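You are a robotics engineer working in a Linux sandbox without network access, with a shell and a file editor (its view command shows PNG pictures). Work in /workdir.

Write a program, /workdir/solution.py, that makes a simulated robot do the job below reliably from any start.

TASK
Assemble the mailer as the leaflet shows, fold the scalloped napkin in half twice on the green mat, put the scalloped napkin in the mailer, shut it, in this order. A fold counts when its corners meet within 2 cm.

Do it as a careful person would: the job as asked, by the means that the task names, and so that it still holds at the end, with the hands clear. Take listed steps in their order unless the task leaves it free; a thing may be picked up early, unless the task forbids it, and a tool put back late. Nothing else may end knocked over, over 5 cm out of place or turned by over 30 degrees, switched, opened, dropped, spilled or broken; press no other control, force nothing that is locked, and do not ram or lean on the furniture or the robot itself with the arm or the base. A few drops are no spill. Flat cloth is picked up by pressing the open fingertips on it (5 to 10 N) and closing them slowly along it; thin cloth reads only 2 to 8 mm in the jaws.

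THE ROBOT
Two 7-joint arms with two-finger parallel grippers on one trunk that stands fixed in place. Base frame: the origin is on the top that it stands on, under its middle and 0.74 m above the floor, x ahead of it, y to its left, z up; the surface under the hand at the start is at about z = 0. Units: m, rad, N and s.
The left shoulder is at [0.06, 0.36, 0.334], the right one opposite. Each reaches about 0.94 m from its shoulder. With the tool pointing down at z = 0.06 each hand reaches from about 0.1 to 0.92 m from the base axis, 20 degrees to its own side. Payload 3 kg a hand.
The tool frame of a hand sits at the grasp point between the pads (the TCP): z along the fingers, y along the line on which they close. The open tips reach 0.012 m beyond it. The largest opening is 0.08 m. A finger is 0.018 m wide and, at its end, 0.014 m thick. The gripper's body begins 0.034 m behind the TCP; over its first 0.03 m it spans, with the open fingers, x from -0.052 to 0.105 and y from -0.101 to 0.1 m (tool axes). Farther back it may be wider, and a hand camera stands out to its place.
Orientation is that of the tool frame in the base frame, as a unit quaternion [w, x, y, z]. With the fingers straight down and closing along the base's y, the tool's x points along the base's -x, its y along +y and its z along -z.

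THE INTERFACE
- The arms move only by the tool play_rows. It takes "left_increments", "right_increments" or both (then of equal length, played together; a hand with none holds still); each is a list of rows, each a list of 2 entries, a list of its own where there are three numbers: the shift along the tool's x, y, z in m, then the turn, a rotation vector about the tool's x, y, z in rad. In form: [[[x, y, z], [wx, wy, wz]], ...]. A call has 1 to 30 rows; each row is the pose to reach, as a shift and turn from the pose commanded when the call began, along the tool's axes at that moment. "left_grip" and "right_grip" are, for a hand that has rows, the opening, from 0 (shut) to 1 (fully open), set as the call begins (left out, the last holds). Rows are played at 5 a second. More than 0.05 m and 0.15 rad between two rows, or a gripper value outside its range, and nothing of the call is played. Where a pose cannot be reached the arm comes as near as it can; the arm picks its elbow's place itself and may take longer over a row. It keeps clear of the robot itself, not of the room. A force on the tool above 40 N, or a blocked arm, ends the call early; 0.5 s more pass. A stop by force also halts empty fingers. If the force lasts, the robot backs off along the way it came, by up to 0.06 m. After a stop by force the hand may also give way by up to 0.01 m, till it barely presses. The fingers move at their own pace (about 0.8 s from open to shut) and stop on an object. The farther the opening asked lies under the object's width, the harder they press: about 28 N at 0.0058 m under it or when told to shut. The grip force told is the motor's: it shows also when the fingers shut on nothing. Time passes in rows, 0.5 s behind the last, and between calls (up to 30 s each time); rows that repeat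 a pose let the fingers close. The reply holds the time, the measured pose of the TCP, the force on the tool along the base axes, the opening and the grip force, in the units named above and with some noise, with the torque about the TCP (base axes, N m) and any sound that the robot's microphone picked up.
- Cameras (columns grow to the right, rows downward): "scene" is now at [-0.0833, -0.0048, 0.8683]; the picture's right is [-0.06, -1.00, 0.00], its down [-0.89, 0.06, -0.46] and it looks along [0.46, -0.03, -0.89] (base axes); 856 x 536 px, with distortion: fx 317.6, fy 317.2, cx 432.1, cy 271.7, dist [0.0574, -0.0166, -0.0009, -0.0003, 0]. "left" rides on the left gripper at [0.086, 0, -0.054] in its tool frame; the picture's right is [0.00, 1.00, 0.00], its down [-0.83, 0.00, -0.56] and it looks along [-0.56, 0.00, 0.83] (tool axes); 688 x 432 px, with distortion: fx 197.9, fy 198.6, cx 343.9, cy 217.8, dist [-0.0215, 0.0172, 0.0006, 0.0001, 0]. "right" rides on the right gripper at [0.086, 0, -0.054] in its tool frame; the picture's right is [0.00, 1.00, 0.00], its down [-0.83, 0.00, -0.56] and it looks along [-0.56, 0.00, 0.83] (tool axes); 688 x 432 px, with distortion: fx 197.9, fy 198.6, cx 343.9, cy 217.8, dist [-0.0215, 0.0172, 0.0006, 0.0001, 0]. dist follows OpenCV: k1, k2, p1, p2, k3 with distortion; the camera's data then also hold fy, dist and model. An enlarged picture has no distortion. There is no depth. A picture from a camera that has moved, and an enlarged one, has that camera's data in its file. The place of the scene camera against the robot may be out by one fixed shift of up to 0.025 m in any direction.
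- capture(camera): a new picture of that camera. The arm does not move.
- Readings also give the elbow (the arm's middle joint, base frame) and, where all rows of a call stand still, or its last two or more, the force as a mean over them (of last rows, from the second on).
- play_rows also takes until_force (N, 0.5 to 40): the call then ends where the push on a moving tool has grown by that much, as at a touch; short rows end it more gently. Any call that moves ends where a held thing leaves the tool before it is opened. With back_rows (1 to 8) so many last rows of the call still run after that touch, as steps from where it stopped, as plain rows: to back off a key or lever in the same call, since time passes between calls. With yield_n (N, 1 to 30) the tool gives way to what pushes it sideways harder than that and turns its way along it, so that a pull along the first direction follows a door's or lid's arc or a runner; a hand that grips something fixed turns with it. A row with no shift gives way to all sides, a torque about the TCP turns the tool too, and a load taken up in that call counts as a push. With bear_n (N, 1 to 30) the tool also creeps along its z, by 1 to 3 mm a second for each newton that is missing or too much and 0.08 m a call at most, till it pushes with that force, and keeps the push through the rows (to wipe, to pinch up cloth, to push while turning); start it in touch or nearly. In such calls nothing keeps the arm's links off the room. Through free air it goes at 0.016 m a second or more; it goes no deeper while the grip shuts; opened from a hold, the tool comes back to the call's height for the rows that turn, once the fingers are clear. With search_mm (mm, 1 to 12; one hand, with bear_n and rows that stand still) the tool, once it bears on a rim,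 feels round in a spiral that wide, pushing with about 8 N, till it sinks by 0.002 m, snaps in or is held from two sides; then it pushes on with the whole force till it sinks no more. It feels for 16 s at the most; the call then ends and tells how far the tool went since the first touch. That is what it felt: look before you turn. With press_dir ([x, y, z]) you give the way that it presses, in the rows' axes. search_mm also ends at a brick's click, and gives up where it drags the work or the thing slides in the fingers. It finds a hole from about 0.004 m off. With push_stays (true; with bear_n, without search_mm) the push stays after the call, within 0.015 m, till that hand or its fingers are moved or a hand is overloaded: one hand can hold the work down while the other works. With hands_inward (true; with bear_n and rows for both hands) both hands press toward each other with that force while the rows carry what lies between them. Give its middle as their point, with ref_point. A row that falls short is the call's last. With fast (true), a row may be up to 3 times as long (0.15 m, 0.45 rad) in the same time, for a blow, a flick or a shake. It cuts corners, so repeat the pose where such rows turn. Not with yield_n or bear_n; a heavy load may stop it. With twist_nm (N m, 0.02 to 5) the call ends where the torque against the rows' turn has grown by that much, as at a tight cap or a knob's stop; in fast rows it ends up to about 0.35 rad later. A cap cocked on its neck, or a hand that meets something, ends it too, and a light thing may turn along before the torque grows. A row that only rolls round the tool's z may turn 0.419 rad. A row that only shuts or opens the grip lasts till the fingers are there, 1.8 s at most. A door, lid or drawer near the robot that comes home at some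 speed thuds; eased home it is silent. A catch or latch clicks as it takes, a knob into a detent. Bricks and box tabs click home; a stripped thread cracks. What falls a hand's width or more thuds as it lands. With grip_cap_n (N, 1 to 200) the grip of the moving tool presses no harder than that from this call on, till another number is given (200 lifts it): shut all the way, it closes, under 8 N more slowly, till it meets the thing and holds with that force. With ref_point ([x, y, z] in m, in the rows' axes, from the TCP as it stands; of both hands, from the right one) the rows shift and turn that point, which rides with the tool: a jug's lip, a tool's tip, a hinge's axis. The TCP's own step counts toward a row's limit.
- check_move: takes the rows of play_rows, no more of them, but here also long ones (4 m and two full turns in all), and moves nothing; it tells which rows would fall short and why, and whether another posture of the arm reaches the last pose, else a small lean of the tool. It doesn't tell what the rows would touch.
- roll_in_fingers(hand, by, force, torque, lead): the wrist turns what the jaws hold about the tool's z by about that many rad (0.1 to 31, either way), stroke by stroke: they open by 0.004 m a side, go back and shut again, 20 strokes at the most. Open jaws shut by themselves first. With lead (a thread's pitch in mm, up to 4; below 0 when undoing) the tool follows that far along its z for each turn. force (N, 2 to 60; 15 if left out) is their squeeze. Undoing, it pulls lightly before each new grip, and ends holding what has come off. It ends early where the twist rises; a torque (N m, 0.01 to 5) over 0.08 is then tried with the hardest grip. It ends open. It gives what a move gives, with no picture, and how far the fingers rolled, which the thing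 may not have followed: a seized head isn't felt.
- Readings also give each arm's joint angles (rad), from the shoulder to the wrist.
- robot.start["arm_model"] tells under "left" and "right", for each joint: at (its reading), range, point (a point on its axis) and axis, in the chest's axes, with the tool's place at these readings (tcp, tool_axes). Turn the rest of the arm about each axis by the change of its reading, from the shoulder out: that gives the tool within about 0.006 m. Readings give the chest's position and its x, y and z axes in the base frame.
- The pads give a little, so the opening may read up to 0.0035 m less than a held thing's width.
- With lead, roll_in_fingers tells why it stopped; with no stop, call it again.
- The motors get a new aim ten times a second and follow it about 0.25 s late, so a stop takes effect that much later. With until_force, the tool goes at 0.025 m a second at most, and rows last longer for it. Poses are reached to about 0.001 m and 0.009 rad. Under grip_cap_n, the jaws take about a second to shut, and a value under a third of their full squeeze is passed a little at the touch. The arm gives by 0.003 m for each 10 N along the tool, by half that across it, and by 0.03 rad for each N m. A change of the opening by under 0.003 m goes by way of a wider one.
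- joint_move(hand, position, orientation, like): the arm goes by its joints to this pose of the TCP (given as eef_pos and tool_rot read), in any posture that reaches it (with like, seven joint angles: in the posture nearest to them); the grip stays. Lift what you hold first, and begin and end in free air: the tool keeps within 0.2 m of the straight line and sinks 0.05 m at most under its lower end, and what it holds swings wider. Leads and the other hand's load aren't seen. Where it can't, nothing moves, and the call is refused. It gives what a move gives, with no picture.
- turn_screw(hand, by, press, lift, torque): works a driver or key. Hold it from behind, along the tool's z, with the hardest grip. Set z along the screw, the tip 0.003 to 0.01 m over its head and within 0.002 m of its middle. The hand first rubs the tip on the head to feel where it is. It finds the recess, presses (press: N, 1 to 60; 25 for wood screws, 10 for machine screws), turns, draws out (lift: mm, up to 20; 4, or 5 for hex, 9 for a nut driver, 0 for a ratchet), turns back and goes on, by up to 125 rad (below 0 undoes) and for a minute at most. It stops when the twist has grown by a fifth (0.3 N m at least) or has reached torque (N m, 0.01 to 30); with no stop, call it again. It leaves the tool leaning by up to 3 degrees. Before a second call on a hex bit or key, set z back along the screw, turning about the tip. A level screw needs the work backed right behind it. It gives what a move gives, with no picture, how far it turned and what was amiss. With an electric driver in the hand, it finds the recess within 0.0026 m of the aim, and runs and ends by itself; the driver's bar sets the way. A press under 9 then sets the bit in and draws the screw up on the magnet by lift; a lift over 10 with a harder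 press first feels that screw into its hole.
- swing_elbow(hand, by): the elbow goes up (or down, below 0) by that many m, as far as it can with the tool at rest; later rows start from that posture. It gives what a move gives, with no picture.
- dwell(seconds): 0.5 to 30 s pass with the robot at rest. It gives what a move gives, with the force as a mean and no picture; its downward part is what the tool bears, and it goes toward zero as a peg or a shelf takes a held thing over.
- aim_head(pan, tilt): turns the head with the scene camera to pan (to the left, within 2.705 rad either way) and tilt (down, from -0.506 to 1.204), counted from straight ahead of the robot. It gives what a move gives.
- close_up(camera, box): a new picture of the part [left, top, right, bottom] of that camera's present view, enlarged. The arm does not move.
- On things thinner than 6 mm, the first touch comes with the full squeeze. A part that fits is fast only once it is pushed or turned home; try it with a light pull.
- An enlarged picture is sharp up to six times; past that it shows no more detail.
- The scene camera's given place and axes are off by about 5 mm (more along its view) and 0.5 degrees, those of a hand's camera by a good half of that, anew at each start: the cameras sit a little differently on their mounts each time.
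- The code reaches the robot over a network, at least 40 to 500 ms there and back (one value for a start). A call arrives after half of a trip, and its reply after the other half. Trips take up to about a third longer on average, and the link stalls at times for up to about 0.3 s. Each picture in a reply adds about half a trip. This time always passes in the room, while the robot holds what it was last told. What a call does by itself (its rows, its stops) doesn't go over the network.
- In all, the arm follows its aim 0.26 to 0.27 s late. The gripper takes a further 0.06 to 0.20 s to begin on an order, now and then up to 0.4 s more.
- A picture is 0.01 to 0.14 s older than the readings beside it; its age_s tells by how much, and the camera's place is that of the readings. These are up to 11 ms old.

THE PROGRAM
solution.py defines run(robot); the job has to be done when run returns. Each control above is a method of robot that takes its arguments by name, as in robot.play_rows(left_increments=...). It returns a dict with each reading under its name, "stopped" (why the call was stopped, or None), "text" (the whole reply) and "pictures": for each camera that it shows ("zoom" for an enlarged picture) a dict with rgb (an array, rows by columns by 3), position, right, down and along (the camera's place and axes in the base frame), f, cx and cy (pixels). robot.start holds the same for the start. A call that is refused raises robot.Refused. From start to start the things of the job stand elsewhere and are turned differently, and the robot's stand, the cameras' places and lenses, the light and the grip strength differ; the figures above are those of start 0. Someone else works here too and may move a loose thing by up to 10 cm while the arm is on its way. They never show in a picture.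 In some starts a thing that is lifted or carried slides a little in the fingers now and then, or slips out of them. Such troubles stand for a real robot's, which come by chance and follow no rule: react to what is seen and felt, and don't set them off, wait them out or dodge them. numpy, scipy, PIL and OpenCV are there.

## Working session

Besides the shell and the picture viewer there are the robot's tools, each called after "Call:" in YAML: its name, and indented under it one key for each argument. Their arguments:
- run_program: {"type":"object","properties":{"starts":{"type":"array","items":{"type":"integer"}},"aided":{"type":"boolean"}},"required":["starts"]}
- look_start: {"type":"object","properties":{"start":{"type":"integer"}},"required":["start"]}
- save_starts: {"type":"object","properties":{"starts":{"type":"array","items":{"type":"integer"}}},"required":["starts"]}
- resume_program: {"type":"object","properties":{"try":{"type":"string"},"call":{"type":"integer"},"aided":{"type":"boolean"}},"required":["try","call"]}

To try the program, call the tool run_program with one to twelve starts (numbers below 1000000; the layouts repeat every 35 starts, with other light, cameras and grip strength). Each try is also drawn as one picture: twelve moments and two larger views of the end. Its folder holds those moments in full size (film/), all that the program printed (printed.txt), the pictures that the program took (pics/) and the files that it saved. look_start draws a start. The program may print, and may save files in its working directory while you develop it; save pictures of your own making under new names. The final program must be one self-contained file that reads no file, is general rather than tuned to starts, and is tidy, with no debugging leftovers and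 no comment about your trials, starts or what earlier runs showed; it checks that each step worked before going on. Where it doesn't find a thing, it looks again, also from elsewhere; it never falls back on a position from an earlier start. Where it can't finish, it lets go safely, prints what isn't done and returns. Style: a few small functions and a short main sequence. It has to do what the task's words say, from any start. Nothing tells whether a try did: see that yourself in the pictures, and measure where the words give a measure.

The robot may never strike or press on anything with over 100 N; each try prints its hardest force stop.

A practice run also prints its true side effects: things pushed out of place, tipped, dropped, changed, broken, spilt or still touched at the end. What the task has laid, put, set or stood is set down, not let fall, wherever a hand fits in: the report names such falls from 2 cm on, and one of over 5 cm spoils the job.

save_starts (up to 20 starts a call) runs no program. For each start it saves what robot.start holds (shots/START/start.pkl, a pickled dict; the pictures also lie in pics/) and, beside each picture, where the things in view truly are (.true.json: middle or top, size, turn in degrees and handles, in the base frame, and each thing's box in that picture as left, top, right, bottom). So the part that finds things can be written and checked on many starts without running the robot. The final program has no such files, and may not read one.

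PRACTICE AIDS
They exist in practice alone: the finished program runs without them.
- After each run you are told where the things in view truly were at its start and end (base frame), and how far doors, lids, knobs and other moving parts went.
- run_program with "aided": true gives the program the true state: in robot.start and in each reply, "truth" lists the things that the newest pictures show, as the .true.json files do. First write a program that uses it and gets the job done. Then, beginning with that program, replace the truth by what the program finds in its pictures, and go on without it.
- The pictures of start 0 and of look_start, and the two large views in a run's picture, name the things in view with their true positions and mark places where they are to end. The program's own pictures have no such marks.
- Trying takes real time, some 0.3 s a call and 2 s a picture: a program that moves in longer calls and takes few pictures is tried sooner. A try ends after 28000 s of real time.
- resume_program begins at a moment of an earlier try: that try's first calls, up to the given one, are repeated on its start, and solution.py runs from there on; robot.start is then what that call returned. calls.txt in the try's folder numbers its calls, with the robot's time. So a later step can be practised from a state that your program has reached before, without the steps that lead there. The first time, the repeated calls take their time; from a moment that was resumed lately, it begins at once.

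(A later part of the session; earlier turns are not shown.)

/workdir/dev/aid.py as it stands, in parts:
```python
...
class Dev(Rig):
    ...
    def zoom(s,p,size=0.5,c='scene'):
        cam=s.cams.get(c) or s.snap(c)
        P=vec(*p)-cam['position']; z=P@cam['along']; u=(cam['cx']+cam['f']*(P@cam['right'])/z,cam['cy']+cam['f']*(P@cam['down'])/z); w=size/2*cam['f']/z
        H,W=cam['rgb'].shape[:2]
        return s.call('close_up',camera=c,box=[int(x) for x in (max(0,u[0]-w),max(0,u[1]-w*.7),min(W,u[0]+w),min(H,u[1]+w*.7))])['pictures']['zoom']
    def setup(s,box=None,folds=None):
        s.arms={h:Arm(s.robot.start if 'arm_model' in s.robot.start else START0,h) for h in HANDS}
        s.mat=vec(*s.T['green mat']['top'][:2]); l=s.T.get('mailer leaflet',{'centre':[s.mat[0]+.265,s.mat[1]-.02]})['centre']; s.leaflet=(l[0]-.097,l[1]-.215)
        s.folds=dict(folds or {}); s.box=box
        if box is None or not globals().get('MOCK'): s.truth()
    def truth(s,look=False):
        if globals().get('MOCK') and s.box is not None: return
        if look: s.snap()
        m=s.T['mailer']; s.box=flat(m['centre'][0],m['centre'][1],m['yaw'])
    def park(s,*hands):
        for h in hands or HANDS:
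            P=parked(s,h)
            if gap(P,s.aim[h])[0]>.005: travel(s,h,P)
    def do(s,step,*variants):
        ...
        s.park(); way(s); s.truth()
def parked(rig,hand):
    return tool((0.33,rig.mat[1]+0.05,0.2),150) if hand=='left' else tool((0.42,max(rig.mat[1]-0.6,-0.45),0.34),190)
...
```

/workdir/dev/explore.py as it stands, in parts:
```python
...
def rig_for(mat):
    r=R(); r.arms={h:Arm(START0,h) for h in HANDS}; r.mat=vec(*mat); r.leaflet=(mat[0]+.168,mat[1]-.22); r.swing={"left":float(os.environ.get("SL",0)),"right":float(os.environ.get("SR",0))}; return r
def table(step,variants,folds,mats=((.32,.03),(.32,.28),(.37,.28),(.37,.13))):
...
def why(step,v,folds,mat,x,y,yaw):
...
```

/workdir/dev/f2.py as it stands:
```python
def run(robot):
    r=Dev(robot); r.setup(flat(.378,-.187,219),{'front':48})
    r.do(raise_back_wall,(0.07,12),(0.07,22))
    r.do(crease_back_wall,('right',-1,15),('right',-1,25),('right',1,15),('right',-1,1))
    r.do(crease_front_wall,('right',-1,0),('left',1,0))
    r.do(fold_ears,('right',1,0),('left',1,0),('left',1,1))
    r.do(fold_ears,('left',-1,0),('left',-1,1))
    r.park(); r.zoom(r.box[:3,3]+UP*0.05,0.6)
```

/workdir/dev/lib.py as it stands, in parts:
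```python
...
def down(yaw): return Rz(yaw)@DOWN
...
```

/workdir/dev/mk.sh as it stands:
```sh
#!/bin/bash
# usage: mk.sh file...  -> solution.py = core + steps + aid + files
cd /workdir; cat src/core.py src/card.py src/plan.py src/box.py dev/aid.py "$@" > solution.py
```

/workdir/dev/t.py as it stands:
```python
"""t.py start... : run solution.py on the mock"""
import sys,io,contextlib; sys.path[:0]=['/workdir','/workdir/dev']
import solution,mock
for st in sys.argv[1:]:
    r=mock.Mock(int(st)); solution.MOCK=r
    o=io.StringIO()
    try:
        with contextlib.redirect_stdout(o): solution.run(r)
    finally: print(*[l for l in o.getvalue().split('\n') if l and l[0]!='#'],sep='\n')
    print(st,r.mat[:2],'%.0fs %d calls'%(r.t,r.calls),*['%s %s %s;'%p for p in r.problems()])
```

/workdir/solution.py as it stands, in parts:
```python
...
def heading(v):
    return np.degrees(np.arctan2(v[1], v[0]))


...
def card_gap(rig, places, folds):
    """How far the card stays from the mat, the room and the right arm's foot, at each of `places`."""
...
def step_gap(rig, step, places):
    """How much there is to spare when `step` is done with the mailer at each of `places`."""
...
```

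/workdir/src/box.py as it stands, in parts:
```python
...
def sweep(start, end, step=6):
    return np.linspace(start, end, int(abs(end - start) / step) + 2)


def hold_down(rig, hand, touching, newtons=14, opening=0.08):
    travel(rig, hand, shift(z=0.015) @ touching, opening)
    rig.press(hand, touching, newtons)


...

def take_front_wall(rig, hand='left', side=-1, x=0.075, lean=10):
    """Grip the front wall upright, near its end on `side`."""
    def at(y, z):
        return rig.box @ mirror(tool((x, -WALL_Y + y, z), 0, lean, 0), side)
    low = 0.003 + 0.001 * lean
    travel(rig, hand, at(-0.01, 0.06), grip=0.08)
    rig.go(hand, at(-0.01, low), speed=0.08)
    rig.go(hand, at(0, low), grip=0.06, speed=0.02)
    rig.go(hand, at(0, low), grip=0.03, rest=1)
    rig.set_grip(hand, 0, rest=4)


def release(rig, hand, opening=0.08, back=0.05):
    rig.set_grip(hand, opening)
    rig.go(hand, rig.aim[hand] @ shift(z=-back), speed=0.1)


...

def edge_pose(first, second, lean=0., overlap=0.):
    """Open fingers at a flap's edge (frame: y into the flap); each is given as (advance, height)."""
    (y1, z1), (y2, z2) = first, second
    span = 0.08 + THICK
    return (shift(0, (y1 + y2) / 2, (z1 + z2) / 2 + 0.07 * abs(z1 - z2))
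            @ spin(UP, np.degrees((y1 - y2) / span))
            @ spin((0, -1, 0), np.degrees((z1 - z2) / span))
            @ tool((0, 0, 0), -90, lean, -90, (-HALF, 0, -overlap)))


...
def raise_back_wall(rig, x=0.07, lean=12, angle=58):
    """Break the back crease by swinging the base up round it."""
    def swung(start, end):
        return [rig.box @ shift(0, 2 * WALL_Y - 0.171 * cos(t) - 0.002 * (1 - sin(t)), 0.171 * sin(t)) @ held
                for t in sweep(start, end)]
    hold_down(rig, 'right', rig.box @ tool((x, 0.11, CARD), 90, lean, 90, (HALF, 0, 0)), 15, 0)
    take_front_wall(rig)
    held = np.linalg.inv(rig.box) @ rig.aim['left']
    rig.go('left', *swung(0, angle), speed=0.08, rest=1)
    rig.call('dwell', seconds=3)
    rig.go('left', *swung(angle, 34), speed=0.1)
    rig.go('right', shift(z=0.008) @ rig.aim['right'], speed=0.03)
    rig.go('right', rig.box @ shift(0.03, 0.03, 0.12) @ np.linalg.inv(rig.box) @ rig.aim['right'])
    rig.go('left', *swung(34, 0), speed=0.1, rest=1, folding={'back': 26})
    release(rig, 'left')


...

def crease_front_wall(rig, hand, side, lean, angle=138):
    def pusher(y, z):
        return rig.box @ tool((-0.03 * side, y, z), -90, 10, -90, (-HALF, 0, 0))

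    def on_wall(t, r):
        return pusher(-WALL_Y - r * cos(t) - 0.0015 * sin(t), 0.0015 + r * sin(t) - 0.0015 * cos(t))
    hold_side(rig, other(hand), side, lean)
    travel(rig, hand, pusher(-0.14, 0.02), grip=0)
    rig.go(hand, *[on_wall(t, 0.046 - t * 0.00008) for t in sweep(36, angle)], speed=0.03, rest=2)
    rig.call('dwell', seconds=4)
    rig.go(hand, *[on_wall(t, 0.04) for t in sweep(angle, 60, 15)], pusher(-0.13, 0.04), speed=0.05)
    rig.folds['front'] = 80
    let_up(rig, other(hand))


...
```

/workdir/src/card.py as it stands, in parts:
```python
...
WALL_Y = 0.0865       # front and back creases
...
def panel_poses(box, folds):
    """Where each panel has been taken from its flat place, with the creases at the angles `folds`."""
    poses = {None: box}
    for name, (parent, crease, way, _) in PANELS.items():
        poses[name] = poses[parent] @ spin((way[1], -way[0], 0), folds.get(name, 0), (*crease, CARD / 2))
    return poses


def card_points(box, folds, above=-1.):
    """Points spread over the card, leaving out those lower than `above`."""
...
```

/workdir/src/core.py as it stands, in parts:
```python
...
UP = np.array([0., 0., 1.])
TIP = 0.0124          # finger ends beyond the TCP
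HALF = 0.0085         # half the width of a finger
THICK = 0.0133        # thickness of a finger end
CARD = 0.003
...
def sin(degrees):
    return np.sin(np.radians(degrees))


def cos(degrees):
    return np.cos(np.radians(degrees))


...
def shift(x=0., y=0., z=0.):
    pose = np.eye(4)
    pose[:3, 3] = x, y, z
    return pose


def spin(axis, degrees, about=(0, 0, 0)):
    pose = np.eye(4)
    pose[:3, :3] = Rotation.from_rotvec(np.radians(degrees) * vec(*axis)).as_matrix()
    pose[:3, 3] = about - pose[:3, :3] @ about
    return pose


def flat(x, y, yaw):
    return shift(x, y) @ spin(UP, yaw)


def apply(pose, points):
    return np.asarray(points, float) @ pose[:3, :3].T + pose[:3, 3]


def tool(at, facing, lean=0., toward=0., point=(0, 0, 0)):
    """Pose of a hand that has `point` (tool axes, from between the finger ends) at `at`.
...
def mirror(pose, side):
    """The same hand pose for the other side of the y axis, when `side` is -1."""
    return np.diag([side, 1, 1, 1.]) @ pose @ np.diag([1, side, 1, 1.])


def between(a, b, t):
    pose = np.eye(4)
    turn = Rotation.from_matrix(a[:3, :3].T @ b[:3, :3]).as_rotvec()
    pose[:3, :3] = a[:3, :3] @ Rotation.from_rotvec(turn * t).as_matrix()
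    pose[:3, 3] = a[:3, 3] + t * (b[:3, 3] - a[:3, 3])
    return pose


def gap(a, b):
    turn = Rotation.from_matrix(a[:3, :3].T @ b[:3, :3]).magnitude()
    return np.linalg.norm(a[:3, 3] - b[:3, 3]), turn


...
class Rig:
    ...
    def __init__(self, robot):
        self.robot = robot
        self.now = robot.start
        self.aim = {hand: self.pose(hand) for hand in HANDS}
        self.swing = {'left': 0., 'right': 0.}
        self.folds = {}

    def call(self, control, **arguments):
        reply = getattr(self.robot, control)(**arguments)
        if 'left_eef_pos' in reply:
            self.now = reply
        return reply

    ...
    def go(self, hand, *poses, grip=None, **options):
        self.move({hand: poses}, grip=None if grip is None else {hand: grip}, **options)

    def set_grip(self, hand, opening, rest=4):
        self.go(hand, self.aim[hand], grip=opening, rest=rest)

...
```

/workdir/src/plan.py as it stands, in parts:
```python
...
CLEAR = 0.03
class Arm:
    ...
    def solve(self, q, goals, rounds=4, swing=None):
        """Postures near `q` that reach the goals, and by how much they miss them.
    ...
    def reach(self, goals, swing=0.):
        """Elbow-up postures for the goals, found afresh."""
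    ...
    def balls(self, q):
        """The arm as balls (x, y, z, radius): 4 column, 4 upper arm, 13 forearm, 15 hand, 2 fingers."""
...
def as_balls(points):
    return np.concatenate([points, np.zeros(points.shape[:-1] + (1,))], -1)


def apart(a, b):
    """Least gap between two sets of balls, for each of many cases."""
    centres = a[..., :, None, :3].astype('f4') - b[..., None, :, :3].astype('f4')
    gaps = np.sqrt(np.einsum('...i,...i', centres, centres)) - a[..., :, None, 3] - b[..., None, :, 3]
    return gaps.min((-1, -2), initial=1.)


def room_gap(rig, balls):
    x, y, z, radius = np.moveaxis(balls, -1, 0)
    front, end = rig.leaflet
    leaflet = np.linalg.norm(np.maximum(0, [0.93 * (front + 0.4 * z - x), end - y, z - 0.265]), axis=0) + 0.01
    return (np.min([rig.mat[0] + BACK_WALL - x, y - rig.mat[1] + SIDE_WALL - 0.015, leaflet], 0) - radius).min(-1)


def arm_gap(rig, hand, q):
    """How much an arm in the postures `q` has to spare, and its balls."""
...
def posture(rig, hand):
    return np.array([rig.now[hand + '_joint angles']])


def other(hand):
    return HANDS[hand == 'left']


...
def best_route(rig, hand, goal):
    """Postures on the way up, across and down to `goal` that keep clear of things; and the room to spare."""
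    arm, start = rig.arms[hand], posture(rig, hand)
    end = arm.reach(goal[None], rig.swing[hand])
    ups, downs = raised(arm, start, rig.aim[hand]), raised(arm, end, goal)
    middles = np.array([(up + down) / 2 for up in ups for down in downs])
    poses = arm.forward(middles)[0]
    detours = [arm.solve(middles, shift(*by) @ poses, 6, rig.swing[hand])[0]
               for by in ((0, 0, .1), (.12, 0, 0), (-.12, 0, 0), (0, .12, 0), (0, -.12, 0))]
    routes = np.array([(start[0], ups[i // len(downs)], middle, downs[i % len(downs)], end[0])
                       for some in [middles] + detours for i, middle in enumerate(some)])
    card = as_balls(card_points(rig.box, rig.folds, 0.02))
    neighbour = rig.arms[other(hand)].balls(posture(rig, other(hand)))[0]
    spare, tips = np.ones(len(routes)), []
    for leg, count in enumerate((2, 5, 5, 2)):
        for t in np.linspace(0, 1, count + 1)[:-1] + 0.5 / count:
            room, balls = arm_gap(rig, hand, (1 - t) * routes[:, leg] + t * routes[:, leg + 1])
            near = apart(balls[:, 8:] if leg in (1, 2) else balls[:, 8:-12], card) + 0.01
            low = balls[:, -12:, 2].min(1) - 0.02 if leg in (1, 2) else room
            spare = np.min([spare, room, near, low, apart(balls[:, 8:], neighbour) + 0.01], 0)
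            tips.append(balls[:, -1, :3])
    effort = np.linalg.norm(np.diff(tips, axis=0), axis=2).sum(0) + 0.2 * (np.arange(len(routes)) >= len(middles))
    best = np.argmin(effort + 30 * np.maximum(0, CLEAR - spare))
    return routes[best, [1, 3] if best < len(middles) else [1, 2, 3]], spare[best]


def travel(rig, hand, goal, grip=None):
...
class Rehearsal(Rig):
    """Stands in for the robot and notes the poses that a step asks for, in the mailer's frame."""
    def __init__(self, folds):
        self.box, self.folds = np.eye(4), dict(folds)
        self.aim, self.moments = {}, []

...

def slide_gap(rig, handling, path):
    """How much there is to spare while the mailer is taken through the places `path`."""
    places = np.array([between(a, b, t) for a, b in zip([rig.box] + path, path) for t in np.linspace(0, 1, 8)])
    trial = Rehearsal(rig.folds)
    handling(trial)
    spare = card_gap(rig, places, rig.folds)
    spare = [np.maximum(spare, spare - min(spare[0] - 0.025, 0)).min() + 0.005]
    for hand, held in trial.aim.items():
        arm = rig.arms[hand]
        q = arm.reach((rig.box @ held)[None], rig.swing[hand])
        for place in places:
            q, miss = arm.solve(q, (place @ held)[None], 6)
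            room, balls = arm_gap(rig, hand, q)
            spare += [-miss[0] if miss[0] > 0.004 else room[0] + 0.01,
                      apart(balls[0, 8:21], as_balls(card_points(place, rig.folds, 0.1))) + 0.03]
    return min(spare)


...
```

View /workdir/start0/pics/000_scene.png

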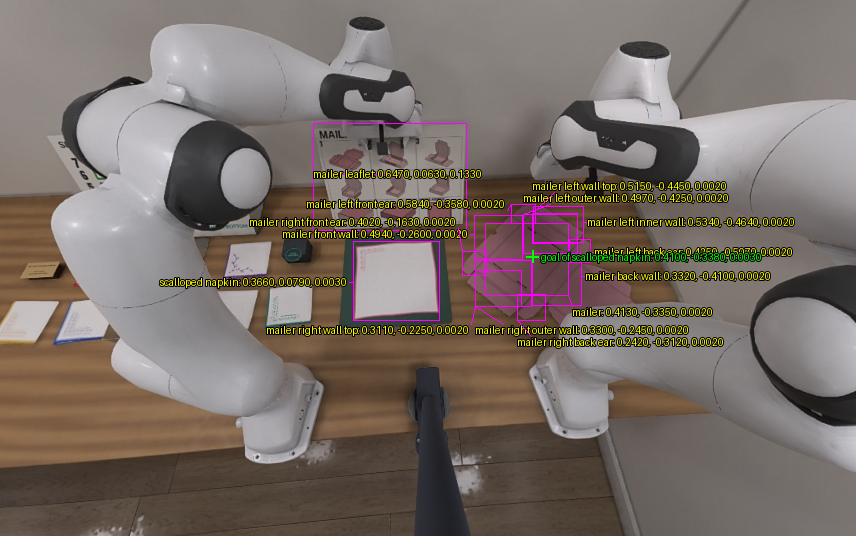

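```bash
cd /workdir; python - <<'E'
s=open('src/box.py').read()
i=s.index('def crease_front_wall')
s=s[:i]+'''def hold_front_wall(rig, hand, side, newtons=10):
    """Grip the front wall at its end on `side`, leaning out of the other hand's way, and press the mailer down."""
    take_front_wall(rig, hand, side, 0.075, 15)
    rig.folds['front'] = 88
    held = rig.aim[hand]
    rig.go(hand, shift(z=-0.0004 * newtons) @ held, speed=0.01)
    return held


def drop_front_wall(rig, hand, held, rest):
    rig.go(hand, held, speed=0.02)
    release(rig, hand)
    rig.folds['front'] = rest


def fold_ear(rig, hand, side, end, angle=135):
    """Fold an ear of the front (`end` -1) or back (1) wall far enough that it stays square."""
    name = 'back ear' if end > 0 else 'front ear'
    wall = panel_poses(np.eye(4), rig.folds)[name.split()[0]]

    def pusher(t, clear=0.):
        ear = wall @ spin((0, -1, 0), t, (0.095, 0, CARD / 2))
        normal = -ear[:3, 2]
        facing = np.interp(t, (10, 110), (0, -75)) if end > 0 else 0
        pose = tool((0, 0, 0), facing, 12 if end > 0 else np.interp(t, (40, 110), (0, 12)), facing)
        corners = [pose[:3, :3] @ (x, y * (THICK + 0.2 * z), -z) for x in (-HALF, HALF) for y in (-1, 1)
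                   for z in (0, 0.018)]
        stand_off = CARD / 2 + clear - min(corner @ normal for corner in corners)
        at = apply(ear, (0.095 + (0.058 if end > 0 else 0.05), end * (WALL_Y + 0.018), CARD / 2)) + stand_off * normal
        return rig.box @ mirror(shift(*at) @ pose, side)
    travel(rig, hand, pusher(-5, 0.012), grip=0)
    rig.go(hand, *[pusher(t) for t in sweep(0, angle, 10)], speed=0.06, rest=1)
    rig.call('dwell', seconds=3)
    rig.go(hand, *[pusher(t) for t in sweep(angle, 70, 10)], speed=0.08)
    rig.go(hand, shift(z=0.05) @ rig.aim[hand])
    rig.folds[name, side] = 80


def fold_ears(rig, hand, side):
    fold_ear(rig, hand, side, -1)
    fold_ear(rig, hand, side, 1)


def close_side(rig, hand, side, held):
    """Stand a side wall up, roll its inner wall over the ears and pinch the tabs home.

    The other hand holds the front wall; `held` is its pose with the mailer resting on the table.
    """
    def pusher(x, z, lean, across):
        """The point of the finger ends that lies `across` from the hand's middle, inward, is at (x, z)."""
        return rig.box @ mirror(tool((x, -0.046, z), -90, lean, 0, (0, across, 0)), side)

    def on_arc(t, opening=0.):
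        return pusher(0.098 + 0.083 * cos(t), CARD / 2 + 0.083 * sin(t), 20, opening / 2 + THICK)

    def on_inner_wall(bend, along):
        x = 0.098 - 0.0067 * sin(bend / 2) - along * sin(bend) + CARD / 2 * cos(bend)
        z = 0.0498 + 0.0067 * cos(bend / 2) + along * cos(bend) + CARD / 2 * sin(bend)
        return pusher(x, z, 20, wide / 2 + THICK)
    holder, wide = other(hand), 0.036
    pressing = rig.aim[holder]
    far = 0.098 if rig.folds.get(('inner', -side)) else 0.2
    roll = spin(rig.box[:3, 1], -side * np.degrees(0.048 / (0.2 + far)), apply(rig.box, (-side * far, 0, 0)))
    travel(rig, hand, shift(*0.035 * side * rig.box[:3, 0] + 0.004 * UP) @ on_arc(7), grip=0)
    rig.go(holder, held, roll @ held, speed=0.04, rate=0.15, rest=1)
    rig.go(hand, on_arc(7), speed=0.04, rest=1)
    rig.go(holder, held, pressing, speed=0.02, rate=0.1, rest=1)
    rig.go(hand, *[on_arc(t) for t in sweep(7, 55)], speed=0.04, rest=1)
    rig.go(hand, *[on_arc(t, wide) for t in sweep(62, 88)], grip=wide, speed=0.04, rest=1)
    rig.go(hand, *[on_inner_wall(t, 0.026 + t / 7000) for t in sweep(10, 70, 10)], speed=0.03, rest=1)
    rig.go(hand, pusher(0.106, 0.04, 20, -wide / 2), pusher(0.102, 0.036, 10, -wide / 2), speed=0.02, rest=1)
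    rig.go(hand, pusher(0.101, 0.028, 0, -wide / 2), speed=0.02, rest=1)
    rig.go(hand, pusher(0.101, 0.028, 0, -0.011), speed=0.02)
    rig.go(hand, pusher(0.101, 0.028, 0, -0.011), grip=0.022, rest=1)
    rig.go(hand, pusher(0.0948, 0.016, 0, 0), speed=0.02)
    rig.set_grip(hand, 0, rest=5)
    rig.folds.update({(name, side): 90 for name in ('outer', 'top', 'inner', 'front ear', 'back ear')})
    rig.folds['back'] = 86
    release(rig, hand, 0.03)


def build_sides(rig):
    held = hold_front_wall(rig, 'right', 1)
    fold_ears(rig, 'left', -1)
    drop_front_wall(rig, 'right', held, 52)
    held = hold_front_wall(rig, 'left', -1)
    fold_ears(rig, 'right', 1)
    close_side(rig, 'right', 1, held)
    drop_front_wall(rig, 'left', held, 86)
    held = hold_front_wall(rig, 'right', 1)
    close_side(rig, 'left', -1, held)
    drop_front_wall(rig, 'right', held, 88)
'''
open('src/box.py','w').write(s)
E
dev/mk.sh dev/f2.py; cat > /tmp/x.py <<'E'
import sys; sys.path[:0]=['/workdir/dev','/workdir']
from explore import *
def lears(r): hold_front_wall(r,'right',1); fold_ears(r,'left',-1)
def rears(r): hold_front_wall(r,'left',-1); fold_ears(r,'right',1)
def rside(r): close_side(r,'right',1,hold_front_wall(r,'left',-1))
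def lside(r): close_side(r,'left',-1,hold_front_wall(r,'right',1))
F={'front':50,'back':75,'lid':10}
for st in (lears,rears,rside,lside):
    print('==',st.__name__); table(st,[()],F,mats=((.32,.03),(.32,.13),(.37,.03),(.37,.28)))
    for mat in ((.32,.03),(.37,.28)): why(st,(),F,mat,.42,-.42,270)
E
python /tmp/x.py
```

```text
== lears
(0.32, 0.03)
    () 22 (0.46,-0.35,320) []
(0.32, 0.13)
    () 45 (0.41,-0.55,280) [280, 300]
(0.37, 0.03)
    () 27 (0.46,-0.35,320) []
(0.37, 0.28)
    () 43 (0.46,-0.55,280) [280, 300, 320, 340]
(0.32, 0.03) () (0.42, -0.42, 270) card 22 lroom -25@7 rj4 24@0 arms 45@11 of 14
(0.37, 0.28) () (0.42, -0.42, 270) card 55 lroom -13@8 arms 17@11 rj4 36@0 of 14
== rears
(0.32, 0.03)
    () 10 (0.50,-0.50,240) []
(0.32, 0.13)
    () -5 (0.46,-0.50,260) []
(0.37, 0.03)
    () 18 (0.55,-0.45,240) []
(0.37, 0.28)
    () 23 (0.50,-0.45,260) []
(0.32, 0.03) () (0.42, -0.42, 270) card 22 rlid -17@7 rj4 7@2 rroom 48@7 of 14
(0.37, 0.28) () (0.42, -0.42, 270) card 55 rmiss -15@2 rj4 -2@2 rlid 15@7 rself 30@2 arms 46@11 of 14
== rside
(0.32, 0.03)
    () 32 (0.46,-0.45,240) [240]
(0.32, 0.13)
    () 29 (0.37,-0.40,320) []
(0.37, 0.03)
    () 32 (0.46,-0.45,240) [240]
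(0.37, 0.28)
    () 34 (0.41,-0.40,300) [280, 300]
(0.32, 0.03) () (0.42, -0.42, 270) card 22 arms 21@7 rroom 25@2 of 8
(0.37, 0.28) () (0.42, -0.42, 270) card 55 rroom 23@2 arms 44@7 of 8
== lside
(0.32, 0.03)
    () 25 (0.41,-0.40,280) []
(0.32, 0.13)
    () 25 (0.41,-0.50,280) []
(0.37, 0.03)
    () 25 (0.41,-0.40,280) []
(0.37, 0.28)
    () 40 (0.55,-0.45,280) [280, 300]
(0.32, 0.03) () (0.42, -0.42, 270) card 22 rj4 24@0 arms 25@7 of 8
(0.37, 0.28) () (0.42, -0.42, 270) card 55 arms 23@7 rj4 36@0 of 8
```

```bash
cd /workdir; cat >> dev/explore.py <<'E'
NAMES=['col']*4+['upper']*4+['elbow']*2+['bulge']*3+['fore']*6+['j6']*2+['wrist']*4+['cam']+['body']*10+['fing']*2
def detail(step,folds,mat,x,y,yaw,swing={}):
    rig=rig_for(mat); rig.swing.update(swing); rig.folds=folds; places=flat(x,mat[1]+y,yaw)[None]
    trial=Rehearsal(folds); step(trial); q={}; balls={}
    for i,(hand,pose,afresh,f) in enumerate(trial.moments):
        arm,goals=rig.arms[hand],places@pose
        q[hand],miss=arm.solve(arm.reach(goals,rig.swing[hand]) if afresh else q[hand],goals,5); b=balls[hand]=arm.balls(q[hand])[0]
        C=card_points(places[0],f,.06); D=np.linalg.norm(b[:-2,None,:3]-C,axis=2)-b[:-2,None,3]; k,j=np.unravel_index(D.argmin(),D.shape)
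        R=room_gap(rig,b[8:,None]); m=np.minimum(q[hand]-arm.low,arm.high-q[hand])[0]
        s='%d %s tip%s miss %.0f j%d %.2f lid %s %.0f room %s %.0f'%(i,hand[0],np.round(apply(pose,(0,0,TIP))*1000).astype(int),1000*miss[0],m.argmin()+1,m.min(),NAMES[k],1000*D.min(),NAMES[8+R.argmin()],1000*R.min())
        if len(balls)==2:
            a,b=balls['left'][8:],balls['right']; D=np.linalg.norm(a[:,None,:3]-b[None,:,:3],axis=2)-a[:,None,3]-b[None,:,3]; k,j=np.unravel_index(D.argmin(),D.shape); s+=' arms %s/%s %.0f'%(NAMES[8+k],NAMES[j],1000*D.min())
        print(s)
E
cat > /tmp/x.py <<'E'
import sys; sys.path[:0]=['/workdir/dev','/workdir']
from explore import *
def lears(r): hold_front_wall(r,'right',1); fold_ears(r,'left',-1)
def rears(r): hold_front_wall(r,'left',-1); fold_ears(r,'right',1)
F={'front':50,'back':75,'lid':10}
detail(rears,F,(.32,.03),.42,-.42,270); print()
detail(lears,F,(.32,.03),.42,-.42,270)
E
python /tmp/x.py; cat shots/12/pics/000_scene.true.json | python -c "
import json,sys
for t in json.load(sys.stdin)['things']:
    if t['name'] in('green mat','mailer leaflet'): print(t)"; ls runs/037_start12 runs/037_start12/film
```

```text
0 l tip[-75 -96  60] miss 0 j2 0.94 lid body 101 room body 146
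1 l tip[-75 -96  18] miss 0 j2 0.85 lid body 96 room body 133
2 r tip[ 142 -123   18] miss 0 j4 0.04 lid body 124 room cam 146 arms wrist/bulge 65
3 r tip[149 -81  20] miss 0 j4 0.15 lid body 83 room cam 139 arms wrist/bulge 65
4 r tip[128 -47  21] miss 0 j4 0.23 lid body 48 room cam 154 arms wrist/bulge 66
5 r tip[ 87 -36  21] miss 0 j4 0.24 lid body 38 room cam 187 arms wrist/bulge 59
6 r tip[125 -45  71] miss 0 j4 0.20 lid body 51 room cam 156 arms bulge/col 74
7 r tip[150 130   9] miss 0 j4 0.83 lid bulge -37 room body 48 arms bulge/col 74
8 r tip[157  83  21] miss 0 j4 0.66 lid bulge -1 room body 96 arms bulge/col 74
9 r tip[144  55  29] miss 0 j4 0.52 lid body 17 room body 135 arms bulge/col 74
10 r tip[117  36  34] miss 0 j4 0.42 lid body 24 room body 173 arms bulge/col 74
11 r tip[85 34 34] miss 0 j4 0.40 lid bulge 30 room bulge 191 arms body/body 41
12 r tip[125  40  33] miss 0 j4 0.44 lid body 22 room body 164 arms bulge/col 74
13 r tip[134  45  81] miss 0 j4 0.42 lid body 20 room body 152 arms bulge/col 74

0 r tip[ 75 -96  60] miss 0 j4 0.09 lid body 101 room cam 195
1 r tip[ 75 -96  18] miss 0 j4 0.16 lid body 96 room cam 195
2 l tip[-142 -123   18] miss 0 j2 0.97 lid body 124 room body 133 arms wrist/j6 75
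3 l tip[-149  -81   20] miss 0 j2 0.95 lid body 83 room body 95 arms wrist/bulge 78
4 l tip[-128  -47   21] miss 0 j2 0.89 lid body 48 room body 74 arms wrist/bulge 73
5 l tip[-87 -36  21] miss 0 j2 0.81 lid body 38 room body 90 arms wrist/bulge 61
6 l tip[-125  -45   71] miss 0 j2 0.98 lid body 51 room body 89 arms wrist/bulge 68
7 l tip[-150  130    9] miss 0 j2 0.66 lid body 5 room wrist -25 arms bulge/bulge 140
8 l tip[-157   83   21] miss 0 j2 0.81 lid body 12 room body -17 arms bulge/bulge 138
9 l tip[-144   55   29] miss 0 j2 0.83 lid body 17 room body -11 arms body/body 118
10 l tip[-117   36   34] miss 0 j2 0.78 lid body 24 room body 20 arms body/body 75
11 l tip[-85  34  34] miss 0 j2 0.65 lid body 30 room body 50 arms wrist/bulge 30
12 l tip[-125   40   33] miss 0 j2 0.80 lid body 22 room body 11 arms body/body 86
13 l tip[-134   45   81] miss 0 j2 0.92 lid body 20 room body 15 arms body/bulge 77
{'name': 'green mat', 'top': [0.37, 0.18, 0.003], 'size': [0.316, 0.316], 'yaw': -90.0}
{'name': 'mailer leaflet', 'centre': [0.639, 0.206, 0.133], 'size': [0.42, 0.193, 0.265], 'yaw': -88.0, 'tilt': 0, 'foot_top_z': [0.0, 0.265], 'box': [206, 103, 402, 238]}
runs/037_start12:
calls.txt
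film
film.png
joints.jsonl
pics
printed.txt
solution.py

runs/037_start12/film:
00_72s.png
01_83s.png
02_95s.png
03_106s.png
04_120s.png
05_146s.png
06_166s.png
07_185s.png
08_214s.png
09_242s.png
10_270s.png
11_287s.png
```

```bash
cd /workdir; python - <<'E'
s=open('src/box.py').read()
s=s.replace('''        facing = np.interp(t, (10, 110), (0, -75)) if end > 0 else 0
        pose = tool((0, 0, 0), facing, 12 if end > 0 else np.interp(t, (40, 110), (0, 12)), facing)
''','''        if end > 0:
            pose = tool((0, 0, 0), np.interp(t, (10, 110), (0, -75)), *BE)
        else:
            pose = tool((0, 0, 0), 0, *FE)
''').replace('(0.058 if end > 0 else 0.05)','(np.interp(t, (0, 90), (0.068, 0.055)) if end > 0 else 0.05)')
s=s.replace('def fold_ear(','BE, FE = (12, -60), (10, 40)\n\n\ndef fold_ear(')
open('src/box.py','w').write(s)
E
dev/mk.sh dev/f2.py; cat > /tmp/x.py <<'E'
import sys; sys.path[:0]=['/workdir/dev','/workdir']
from explore import *
import solution
F={'front':50,'back':75,'lid':10}
def best(step,mat,sw,end):
    r=rig_for(mat); r.folds=F; r.swing=sw; r.leaflet=(mat[0]+.168,mat[1]-end)
    places=np.array([flat(x,mat[1]-y,yaw) for x in np.arange(.33,.56,.035) for y in np.arange(.33,.6,.04) for yaw in range(225,331,15)])
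    places=places[card_gap(r,places,F)>.01]; sp=step_gap(r,step,places); i=sp.argmax()
    return '%3.0f(%.2f,%.2f,%d)'%(1000*sp[i],places[i][0,3],places[i][1,3]-mat[1],round(heading(places[i][:,0]))%360)
M=(((.32,.03),.25),((.32,.13),.25),((.37,.03),.25),((.37,.28),.25))
for hand,side in(('right',1),('left',-1)):
  for be in((12,-60),(6,0),(14,-80),(20,-70)):
    for s in (0,-.06,.06):
        solution.BE=be
        def st(r): hold_front_wall(r,other(hand),-side); fold_ear(r,hand,side,1)
        print(hand,be,s,*[best(st,m,{hand:s,other(hand):0},e) for m,e in M])
E
time python /tmp/x.py
```

```text
right (12, -60) 0  36(0.43,-0.49,225)  34(0.47,-0.49,225)  40(0.43,-0.45,240)  56(0.40,-0.41,270)
right (12, -60) -0.06  36(0.43,-0.49,225)  34(0.47,-0.49,225)  37(0.43,-0.45,225)  56(0.40,-0.41,270)
right (12, -60) 0.06  37(0.40,-0.45,240)  40(0.36,-0.37,270)  46(0.43,-0.45,240)  56(0.40,-0.41,285)
right (6, 0) 0  27(0.47,-0.49,225)  27(0.43,-0.45,240)  30(0.43,-0.45,225)  41(0.43,-0.45,255)
right (6, 0) -0.06  15(0.47,-0.49,225)  26(0.47,-0.49,225)  20(0.43,-0.37,225)  39(0.43,-0.45,240)
right (6, 0) 0.06  30(0.40,-0.45,240)  31(0.43,-0.45,255)  37(0.43,-0.45,225)  46(0.40,-0.41,270)
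right (14, -80) 0  39(0.43,-0.49,225)  34(0.40,-0.49,255)  46(0.43,-0.45,240)  57(0.43,-0.45,285)
right (14, -80) -0.06  39(0.43,-0.49,225)  34(0.40,-0.45,255)  46(0.43,-0.45,240)  56(0.40,-0.41,285)
right (14, -80) 0.06  39(0.43,-0.49,225)  45(0.43,-0.49,270)  46(0.43,-0.45,240)  57(0.36,-0.41,300)
right (20, -70) 0  34(0.47,-0.49,225)  30(0.43,-0.49,255)  41(0.47,-0.49,225)  40(0.40,-0.37,270)
right (20, -70) -0.06  34(0.47,-0.49,225)  30(0.47,-0.49,255)  42(0.47,-0.49,225)  40(0.40,-0.37,270)
right (20, -70) 0.06  34(0.47,-0.49,225)  30(0.43,-0.49,255)  40(0.47,-0.49,225)  42(0.43,-0.41,300)
left (12, -60) 0  54(0.40,-0.41,315)  60(0.40,-0.41,315)  60(0.40,-0.41,300)  70(0.43,-0.41,315)
left (12, -60) -0.06  44(0.36,-0.53,285)  45(0.40,-0.37,315)  54(0.36,-0.53,270)  71(0.43,-0.41,315)
left (12, -60) 0.06  50(0.40,-0.45,315)  50(0.36,-0.53,300)  60(0.40,-0.41,300)  57(0.43,-0.41,315)
left (6, 0) 0  52(0.40,-0.41,315)  58(0.40,-0.41,315)  60(0.40,-0.53,300)  76(0.40,-0.41,315)
left (6, 0) -0.06  43(0.33,-0.53,285)  53(0.43,-0.37,330)  57(0.36,-0.53,285)  76(0.40,-0.41,315)
left (6, 0) 0.06  49(0.36,-0.53,300)  49(0.40,-0.41,315)  57(0.40,-0.53,300)  72(0.43,-0.41,315)
left (14, -80) 0  46(0.36,-0.41,300)  47(0.40,-0.53,285)  46(0.36,-0.41,300)  55(0.43,-0.41,315)
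left (14, -80) -0.06  35(0.43,-0.37,315)  45(0.43,-0.57,270)  41(0.40,-0.49,270)  55(0.43,-0.41,315)
left (14, -80) 0.06  46(0.36,-0.41,300)  47(0.40,-0.53,285)  46(0.36,-0.41,300)  55(0.43,-0.41,315)
left (20, -70) 0  49(0.43,-0.41,315)  56(0.40,-0.41,315)  59(0.40,-0.41,300)  64(0.47,-0.41,315)
left (20, -70) -0.06  43(0.40,-0.53,285)  45(0.43,-0.37,315)  50(0.36,-0.53,270)  64(0.47,-0.41,315)
left (20, -70) 0.06  51(0.40,-0.41,315)  59(0.40,-0.41,315)  62(0.36,-0.49,285)  61(0.43,-0.45,315)
real	0m44.686s
user	0m41.366s
sys	0m3.415s
```

```bash
cd /workdir; python - <<'E'
s=open('src/box.py').read()
a=s.index('def take_front_wall'); b=s.index('def edge_pose')
s=s[:a]+'''def take_front_wall(rig, hand='left', side=-1):
    """Grip the front wall upright near its end on `side`, leaning out of the other hand's way."""
    def at(y, z):
        return mirror(tool((0.066, -WALL_Y + y, z), 0, 15, 0), side)
    if rig.holder == (hand, side):
        return
    let_go(rig)
    early = -0.01 if rig.folds['front'] < 70 else 0
    travel(rig, hand, rig.box @ at(early, 0.065), grip=0.08 if early else 0.05)
    rig.go(hand, rig.box @ at(early, 0.018), speed=0.08)
    if early:
        rig.go(hand, rig.box @ at(0, 0.018), grip=0.06, speed=0.02)
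        rig.go(hand, rig.aim[hand], grip=0.03, rest=1)
    rig.set_grip(hand, 0)
    rig.holder, rig.held, rig.folds['front'] = (hand, side), at(0, 0.018), 88


def hold_front_wall(rig, hand, side, newtons=10):
    take_front_wall(rig, hand, side)
    rig.go(hand, shift(z=-0.0004 * newtons) @ rig.box @ rig.held, speed=0.01)


def let_go(rig):
    if rig.holder:
        hand, rig.holder = rig.holder[0], None
        rig.go(hand, rig.box @ rig.held, speed=0.02)
        rig.folds['front'] = 86 if rig.folds.get(('inner', 1)) or rig.folds.get(('inner', -1)) else 52
        release(rig, hand, 0.08 if rig.folds['front'] < 70 else 0.03)


def release(rig, hand, opening=0.08, back=0.05):
    rig.set_grip(hand, opening)
    rig.go(hand, rig.aim[hand] @ shift(z=-back), speed=0.1)


def slide_box(rig, path):
    places = [between(a, b, t) for a, b in zip([rig.box] + path, path) for t in np.linspace(0, 1, 7)]
    rig.go(rig.holder[0], *[place @ rig.held for place in places], speed=0.08, rate=0.5, rest=1)
    rig.box = path[-1]


'''+s[b:]
a=s.index('def hold_front_wall(rig, hand, side, newtons=10):\n    """'); b=s.index('def fold_ear(')
s=s[:a]+s[b:]
s=s.replace('*BE)','12, -65)').replace('*FE)','10, 40)')
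s=s.replace('''def fold_ears(rig, hand, side):
''','''def fold_ears(rig, hand, side):
    hold_front_wall(rig, other(hand), -side)
''')
s=s.replace('''def close_side(rig, hand, side, held):
    """Stand a side wall up, roll its inner wall over the ears and pinch the tabs home.

    The other hand holds the front wall; `held` is its pose with the mailer resting on the table.
    """''','''def close_side(rig, hand, side):
    """Stand a side wall up, roll its inner wall over the ears and pinch the tabs home."""''')
s=s.replace('''    pressing = rig.aim[holder]
''','''    hold_front_wall(rig, holder, -side)
    held, pressing = rig.box @ rig.held, rig.aim[holder]
''')
s=s[:s.index('\n\ndef build_sides')]
s=s.replace('''    held = np.linalg.inv(rig.box) @ rig.aim['left']
''','').replace('0.171 * sin(t)) @ held','0.171 * sin(t)) @ rig.held').replace("""folding={'back': 26})
    release(rig, 'left')""","folding={'back': 26})")
s=s.replace('''def hold_down(rig, hand, touching, newtons=14, opening=0.08):
''','''def hold_down(rig, hand, touching, newtons=14, opening=0.08):
    let_go(rig)
''')
open('src/box.py','w').write(s)
s=open('src/core.py').read()
s=s.replace("        self.folds = {}\n","        self.folds, self.holder = {}, None\n")
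open('src/core.py','w').write(s)
s=open('src/plan.py').read()
s=s.replace("self.aim, self.moments = {}, []","self.aim, self.moments, self.holder = {}, [], None")
s=s.replace("enumerate((2, 5, 5, 2))","enumerate((2, 8, 8, 3))")
a=s.index('def slide_gap')
s=s[:a]+'''def slide_gap(rig, grip, path):
    """How much there is to spare while the mailer is taken by `grip` through the places `path`."""
    places = np.array([between(a, b, t) for a, b in zip([rig.box] + path, path) for t in np.linspace(0, 1, 8)])
    trial = Rehearsal(rig.folds)
    take_front_wall(trial, *grip)
    spare = card_gap(rig, places, trial.folds)
    spare = [np.maximum(spare, spare - min(spare[0] - 0.025, 0)).min() + 0.005]
    hand, arm = grip[0], rig.arms[grip[0]]
    q = posture(rig, hand) if grip == rig.holder else arm.reach((rig.box @ trial.held)[None], rig.swing[hand])
    for place in places:
        q, miss = arm.solve(q, (place @ trial.held)[None], 6)
        room, balls = arm_gap(rig, hand, q)
        spare += [-miss[0] if miss[0] > 0.004 else room[0] + 0.01,
                  apart(balls[0, 8:21], as_balls(card_points(place, trial.folds, 0.1))) + 0.03]
    return min(spare)


def best_place(rig, ways, yaws):
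    """Which of the `ways` of doing a step has most room, and where the mailer should stand for it.

    Returns the way, the grip on the front wall that takes the mailer there (None if it may stay) and its path.
    """
    here = [step_gap(rig, way, rig.box[None])[0] for way in ways]
    rig.spare = max(here),
    if max(here) < CLEAR:
        places = np.array([flat(x, rig.mat[1] - y, yaw) for x in np.arange(0.28, 0.56, 0.03)
                           for y in np.arange(0.29, 0.58, 0.03) for yaw in yaws])
        places = places[card_gap(rig, places, rig.folds) > 0.015]
        spare = np.minimum([step_gap(rig, way, places) for way in ways], CLEAR + 0.01)
        worth = spare.max(0) - [np.dot(gap(rig.box, place), (0.02, 0.004)) for place in places]
        grips = sorted([('left', -1), ('right', 1), ('left', 1), ('right', -1)], key=lambda grip: grip != rig.holder)
        for i in np.argsort(-worth)[:12]:
            if spare[:, i].max() < max(here) + 0.006:
                continue
            middle = between(rig.box, places[i], 0.5)
            for grip in grips:
                for path in [[]] + [[shift(x, y) @ middle] for x, y in ((0, -.06), (.06, -.06), (-.06, -.06), (0, -.12))]:
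                    if slide_gap(rig, grip, path + [places[i]]) > 0.022:
                        rig.spare += spare[:, i].max(),
                        return ways[spare[:, i].argmax()], grip, path + [places[i]]
    return ways[np.argmax(here)], None, []
'''
open('src/plan.py','w').write(s)
s=open('dev/aid.py').read()
a=s.index('    def do('); b=s.index('def parked')
s=s[:a]+'''    def do(s,step,yaws,*variants):
        ways=[functools.partial(lambda v,r:step(r,*v),v) for v in variants]
        way,h,path=best_place(s,ways,range(yaws[0],yaws[1]+1,10)); print('==',step.__name__,way.args[0],'spare',np.array(s.spare),h,[(np.round(t[:2,3],2).tolist(),round(heading(t[:,0])%360)) for t in path])
        if h is not None:
            if h!=s.holder: let_go(s); s.truth()
            s.park(other(h[0])); take_front_wall(s,*h); slide_box(s,path)
        t=Rehearsal(s.folds); way(t)
        if t.holder!=s.holder: let_go(s); s.truth(); s.park()
        way(s)
'''+s[b:]
open('dev/aid.py','w').write(s)
E
cat > dev/f3.py <<'E'
def run(robot):
    r=Dev(robot); r.setup(flat(.486,-.174,161),{'front':50,'back':75,'lid':10})
    r.do(fold_ears,(220,290),('right',1))
    r.do(fold_ears,(250,320),('left',-1))
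    r.zoom(r.box[:3,3]+UP*0.05,0.5)
    r.do(close_side,(250,320),('left',-1))
    r.zoom(r.box[:3,3]+UP*0.05,0.5)
    r.do(close_side,(230,310),('right',1))
    let_go(r); r.park(); r.zoom(r.box[:3,3]+UP*0.05,0.5)
E
dev/mk.sh dev/f3.py; time python dev/t.py 12; tail -5 runs/037_start12/calls.txt; grep -n "^87\|^ 87" runs/037_start12/calls.txt | cut -c1-200
```

```text
== fold_ears ('right', 1) spare [-0.0033  0.04  ] ('left', -1) [([0.52, -0.28], 200), ([0.55, -0.26], 240)]
     route spare left 0.012 [ 0.5829 -0.1053  0.077 ]
     route spare right 0.003 [ 0.5825 -0.4642  0.0199]
== fold_ears ('left', -1) spare [-0.054  0.04 ] ('left', -1) [([0.49, -0.35], 270)]
     route spare left 0.002 [ 0.6202 -0.1894  0.0199]
== close_side ('left', -1) spare [0.0125 0.0249] ('right', 1) [([0.55, -0.23], 280)]
== close_side ('right', 1) spare [0.0322] None []
12 [0.37 0.18] 240s 108 calls travel:10 l leaflet -0.004; take_front_wall:9 l leaflet -0.004; take_front_wall:11 l leaflet -0.001; take_front_wall:12 l leaflet 0.005; take_front_wall:13 l leaflet 0.005; slide_box:2 l leaflet 0.005; fold_ear:18 arms bulge/bulge -0.003; fold_ear:20 arms bulge/bulge -0.003; let_go:3 arms wrist/bulge 0.018; release:1 arms wrist/bulge 0.018; release:2 arms wrist/bulge 0.016; travel:10 l joint4 0.048; close_side:26 arms wrist/bulge 0.006; close_side:27 arms wrist/bulge 0.009; close_side:28 arms wrist/bulge 0.012; close_side:29 arms wrist/bulge 0.013; close_side:30 arms wrist/bulge 0.018;
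109 271.3 s play_rows
110 277.1 s play_rows
111 282.0 s dwell
112 285.0 s play_rows
113 286.4 s play_rows
87:87 216.5 s play_rows
real	0m16.507s
user	0m15.414s
sys	0m0.468s
```

Call:
resume_program:
  try: "037_start12"
  call: 87
  aided: true

```text
start 12: the program crashed; ended at 360 s after 59 calls; force stops 3, the hardest at 44 N; side effects: post box front is still touched; post box left front ear is still touched; picture: runs/039_start12/film.png
truly, at the start (base frame, m): mailer middle [0.408, -0.252, 0.002], turned 174.0 degrees; scalloped napkin middle [0.366, 0.179, 0.003], its own corners [[0.237, 0.301, 0.004], [0.243, 0.056, 0.004], [0.49, 0.061, 0.004], [0.484, 0.305, 0.004]], 100% lying open; green mat top [0.37, 0.18, 0.003], turned -90.0 degrees; mailer inside top [0.408, -0.256, 0.003], turned 174.0 degrees; mailer leaflet middle [0.639, 0.206, 0.133], turned -88.0 degrees; mailer left outer wall middle [0.53, -0.265, 0.002], turned to 0.0 degrees (shut 90.0, open 0.0); mailer back wall middle [0.396, -0.362, 0.002], turned to -0.0 degrees (shut 90.0, open 0.0); mailer left wall top middle [0.557, -0.269, 0.002], turned to 0.0 degrees (shut 90.0, open 0.0); mailer front wall middle [0.421, -0.142, 0.002], turned to 0.0 degrees (shut 90.0, open 0.0); mailer left back ear middle [0.529, -0.375, 0.002], turned to 0.0 degrees (shut 90.0, open 0.0); mailer left inner wall middle [0.584, -0.271, 0.002], turned to 0.0 degrees (shut 90.0, open 0.0); mailer left front ear middle [0.553, -0.158, 0.002], turned to -0.0 degrees (shut 90.0, open 0.0); mailer right outer wall middle [0.287, -0.238, 0.002], turned to 0.0 degrees (shut 90.0, open 0.0); mailer right wall top middle [0.259, -0.235, 0.002], turned to 0.0 degrees (shut 90.0, open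 0.0); mailer right back ear middle [0.263, -0.346, 0.002], turned to 0.0 degrees (shut 90.0, open 0.0); mailer right front ear middle [0.287, -0.128, 0.002], turned to -0.0 degrees (shut 90.0, open 0.0)
truly, at the end (base frame, m): mailer middle [0.473, -0.384, 0.002], turned -101.0 degrees; scalloped napkin middle [0.366, 0.179, 0.003], its own corners [[0.237, 0.301, 0.004], [0.243, 0.056, 0.004], [0.49, 0.061, 0.004], [0.484, 0.305, 0.004]], 100% lying open; green mat top [0.37, 0.18, 0.003], turned -90.0 degrees; mailer inside top [0.477, -0.384, 0.003], turned -101.0 degrees; mailer left front ear middle [0.413, -0.235, 0.024], turned to -1.2 degrees (shut 90.0, open 0.0); mailer right front ear middle [0.405, -0.474, 0.025], turned to 79.0 degrees (shut 90.0, open 0.0); mailer front wall middle [0.387, -0.367, 0.025], turned to 88.7 degrees (shut 90.0, open 0.0); mailer right outer wall middle [0.449, -0.504, 0.002], turned to 0.2 degrees (shut 90.0, open 0.0); mailer right wall top middle [0.444, -0.531, 0.002], turned to -0.1 degrees (shut 90.0, open 0.0); mailer left wall top middle [0.502, -0.237, 0.002], turned to -0.0 degrees (shut 90.0, open 0.0); mailer left outer wall middle [0.496, -0.263, 0.002], turned to 1.0 degrees (shut 90.0, open 0.0); mailer left inner wall middle [0.507, -0.21, 0.003], turned to 0.0 degrees (shut 90.0, open 0.0); mailer right inner wall middle [0.438, -0.557, 0.002], turned to 0.1 degrees (shut 90.0, open 0.0); mailer right back ear middle [0.511, -0.499, 0.037], turned to 74.5 degrees (shut 90.0, open 0.0); mailer back wall middle [0.566, -0.402, 0.024], turned to 68.1 degrees (shut 90.0, open 0.0); mailer left back ear middle [0.592, -0.271, 0.023], turned to 0.0 degrees (shut 90.0, open 0.0)
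truly, parts that move: mailer left outer wall turns from 90 (shut) to 0 (open) degrees: 0 at the start, 0 to 1 on the way, 1 at the end; mailer back wall turns from 90 (shut) to 0 (open) degrees: -0 at the start, -0 to 133.9 on the way, 68.1 at the end; mailer left wall top turns from 90 (shut) to 0 (open) degrees: 0 at the start, 0 to 0 on the way, -0 at the end; mailer front wall turns from 90 (shut) to 0 (open) degrees: 0 at the start, 0 to 89.8 on the way, 88.7 at the end; mailer left back ear turns from 90 (shut) to 0 (open) degrees: 0 at the start, 0 to 0.3 on the way, 0 at the end; mailer left inner wall turns from 90 (shut) to 0 (open) degrees: 0 at the start, 0 to 0 on the way, 0 at the end; mailer left front ear turns from 90 (shut) to 0 (open) degrees: -0 at the start, -1.2 to 2.4 on the way, -1.2 at the end; mailer right outer wall turns from 90 (shut) to 0 (open) degrees: 0 at the start, -0.1 to 0.9 on the way, 0.2 at the end
 row 6 (left hand): the force on the tool passed its limit at 44 N (the readings are from after the stop); the commanded pose is now the measured one
Traceback (most recent call last):
  File "solution.py", line 805, in run
    r.do(fold_ears,(250,320),('left',-1))
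    ~~~~^^^^^^^^^^^^^^^^^^^^^^^^^^^^^^^^^
  File "solution.py", line 793, in do
    way(s)
    ~~~^^^
  File "solution.py", line 786, in <lambda>
    ways=[functools.partial(lambda v,r:step(r,*v),v) for v in variants]
                                       ~~~~^^^^^^
  File "solution.py", line 691, in fold_ears
    fold_ear(rig, hand, side, -1)
    ~~~~~~~~^^^^^^^^^^^^^^^^^^^^^
  File "solution.py", line 681, in fold_ear
    travel(rig, hand, pusher(-5, 0.012), grip=0)
    ~~~~~~^^^^^^^^^^^^^^^^^^^^^^^^^^^^^^^^^^^^^^
  File "solution.py", line 799, in travel
    _travel(rig,hand,goal,grip)
    ~~~~~~~^^^^^^^^^^^^^^^^^^^^
  File "solution.py", line 424, in travel
    rig.go(hand, goal, grip=grip)
    ~~~~~~^^^^^^^^^^^^^^^^^^^^^^^
  File "solution.py", line 174, in go
    self.move({hand: poses}, grip=None if grip is None else {hand: grip}, **options)
    ~~~~~~~~~^^^^^^^^^^^^^^^^^^^^^^^^^^^^^^^^^^^^^^^^^^^^^^^^^^^^^^^^^^^^^^^^^^^^^^^
  File "solution.py", line 134, in move
    self.play({hand: poses[first:first + 30] for hand, poses in rows.items()}, grip or {}, options)
    ~~~~~~~~~^^^^^^^^^^^^^^^^^^^^^^^^^^^^^^^^^^^^^^^^^^^^^^^^^^^^^^^^^^^^^^^^^^^^^^^^^^^^^^^^^^^^^^
  File "solution.py", line 160, in play
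    self.play({hand: [between(self.aim[hand], meant[hand][row], t) for t in steps] for hand in HANDS}, {}, {},
    ~~~~~~~~~^^^^^^^^^^^^^^^^^^^^^^^^^^^^^^^^^^^^^^^^^^^^^^^^^^^^^^^^^^^^^^^^^^^^^^^^^^^^^^^^^^^^^^^^^^^^^^^^^
  File "solution.py", line 162, in play
    self.play({hand: poses[row:] for hand, poses in rows.items()}, grip, options, again - 1)
    ~~~~~~~~~^^^^^^^^^^^^^^^^^^^^^^^^^^^^^^^^^^^^^^^^^^^^^^^^^^^^^^^^^^^^^^^^^^^^^^^^^^^^^^^
  File "solution.py", line 155, in play
    raise Failed('a move was stopped: %s' % stopped)
<run_path>.Failed: a move was stopped: stopped in row 6 (left hand): the force on the tool passed its limit at 44 N (the readings are from after the stop); the commanded pose is now the measured one
```

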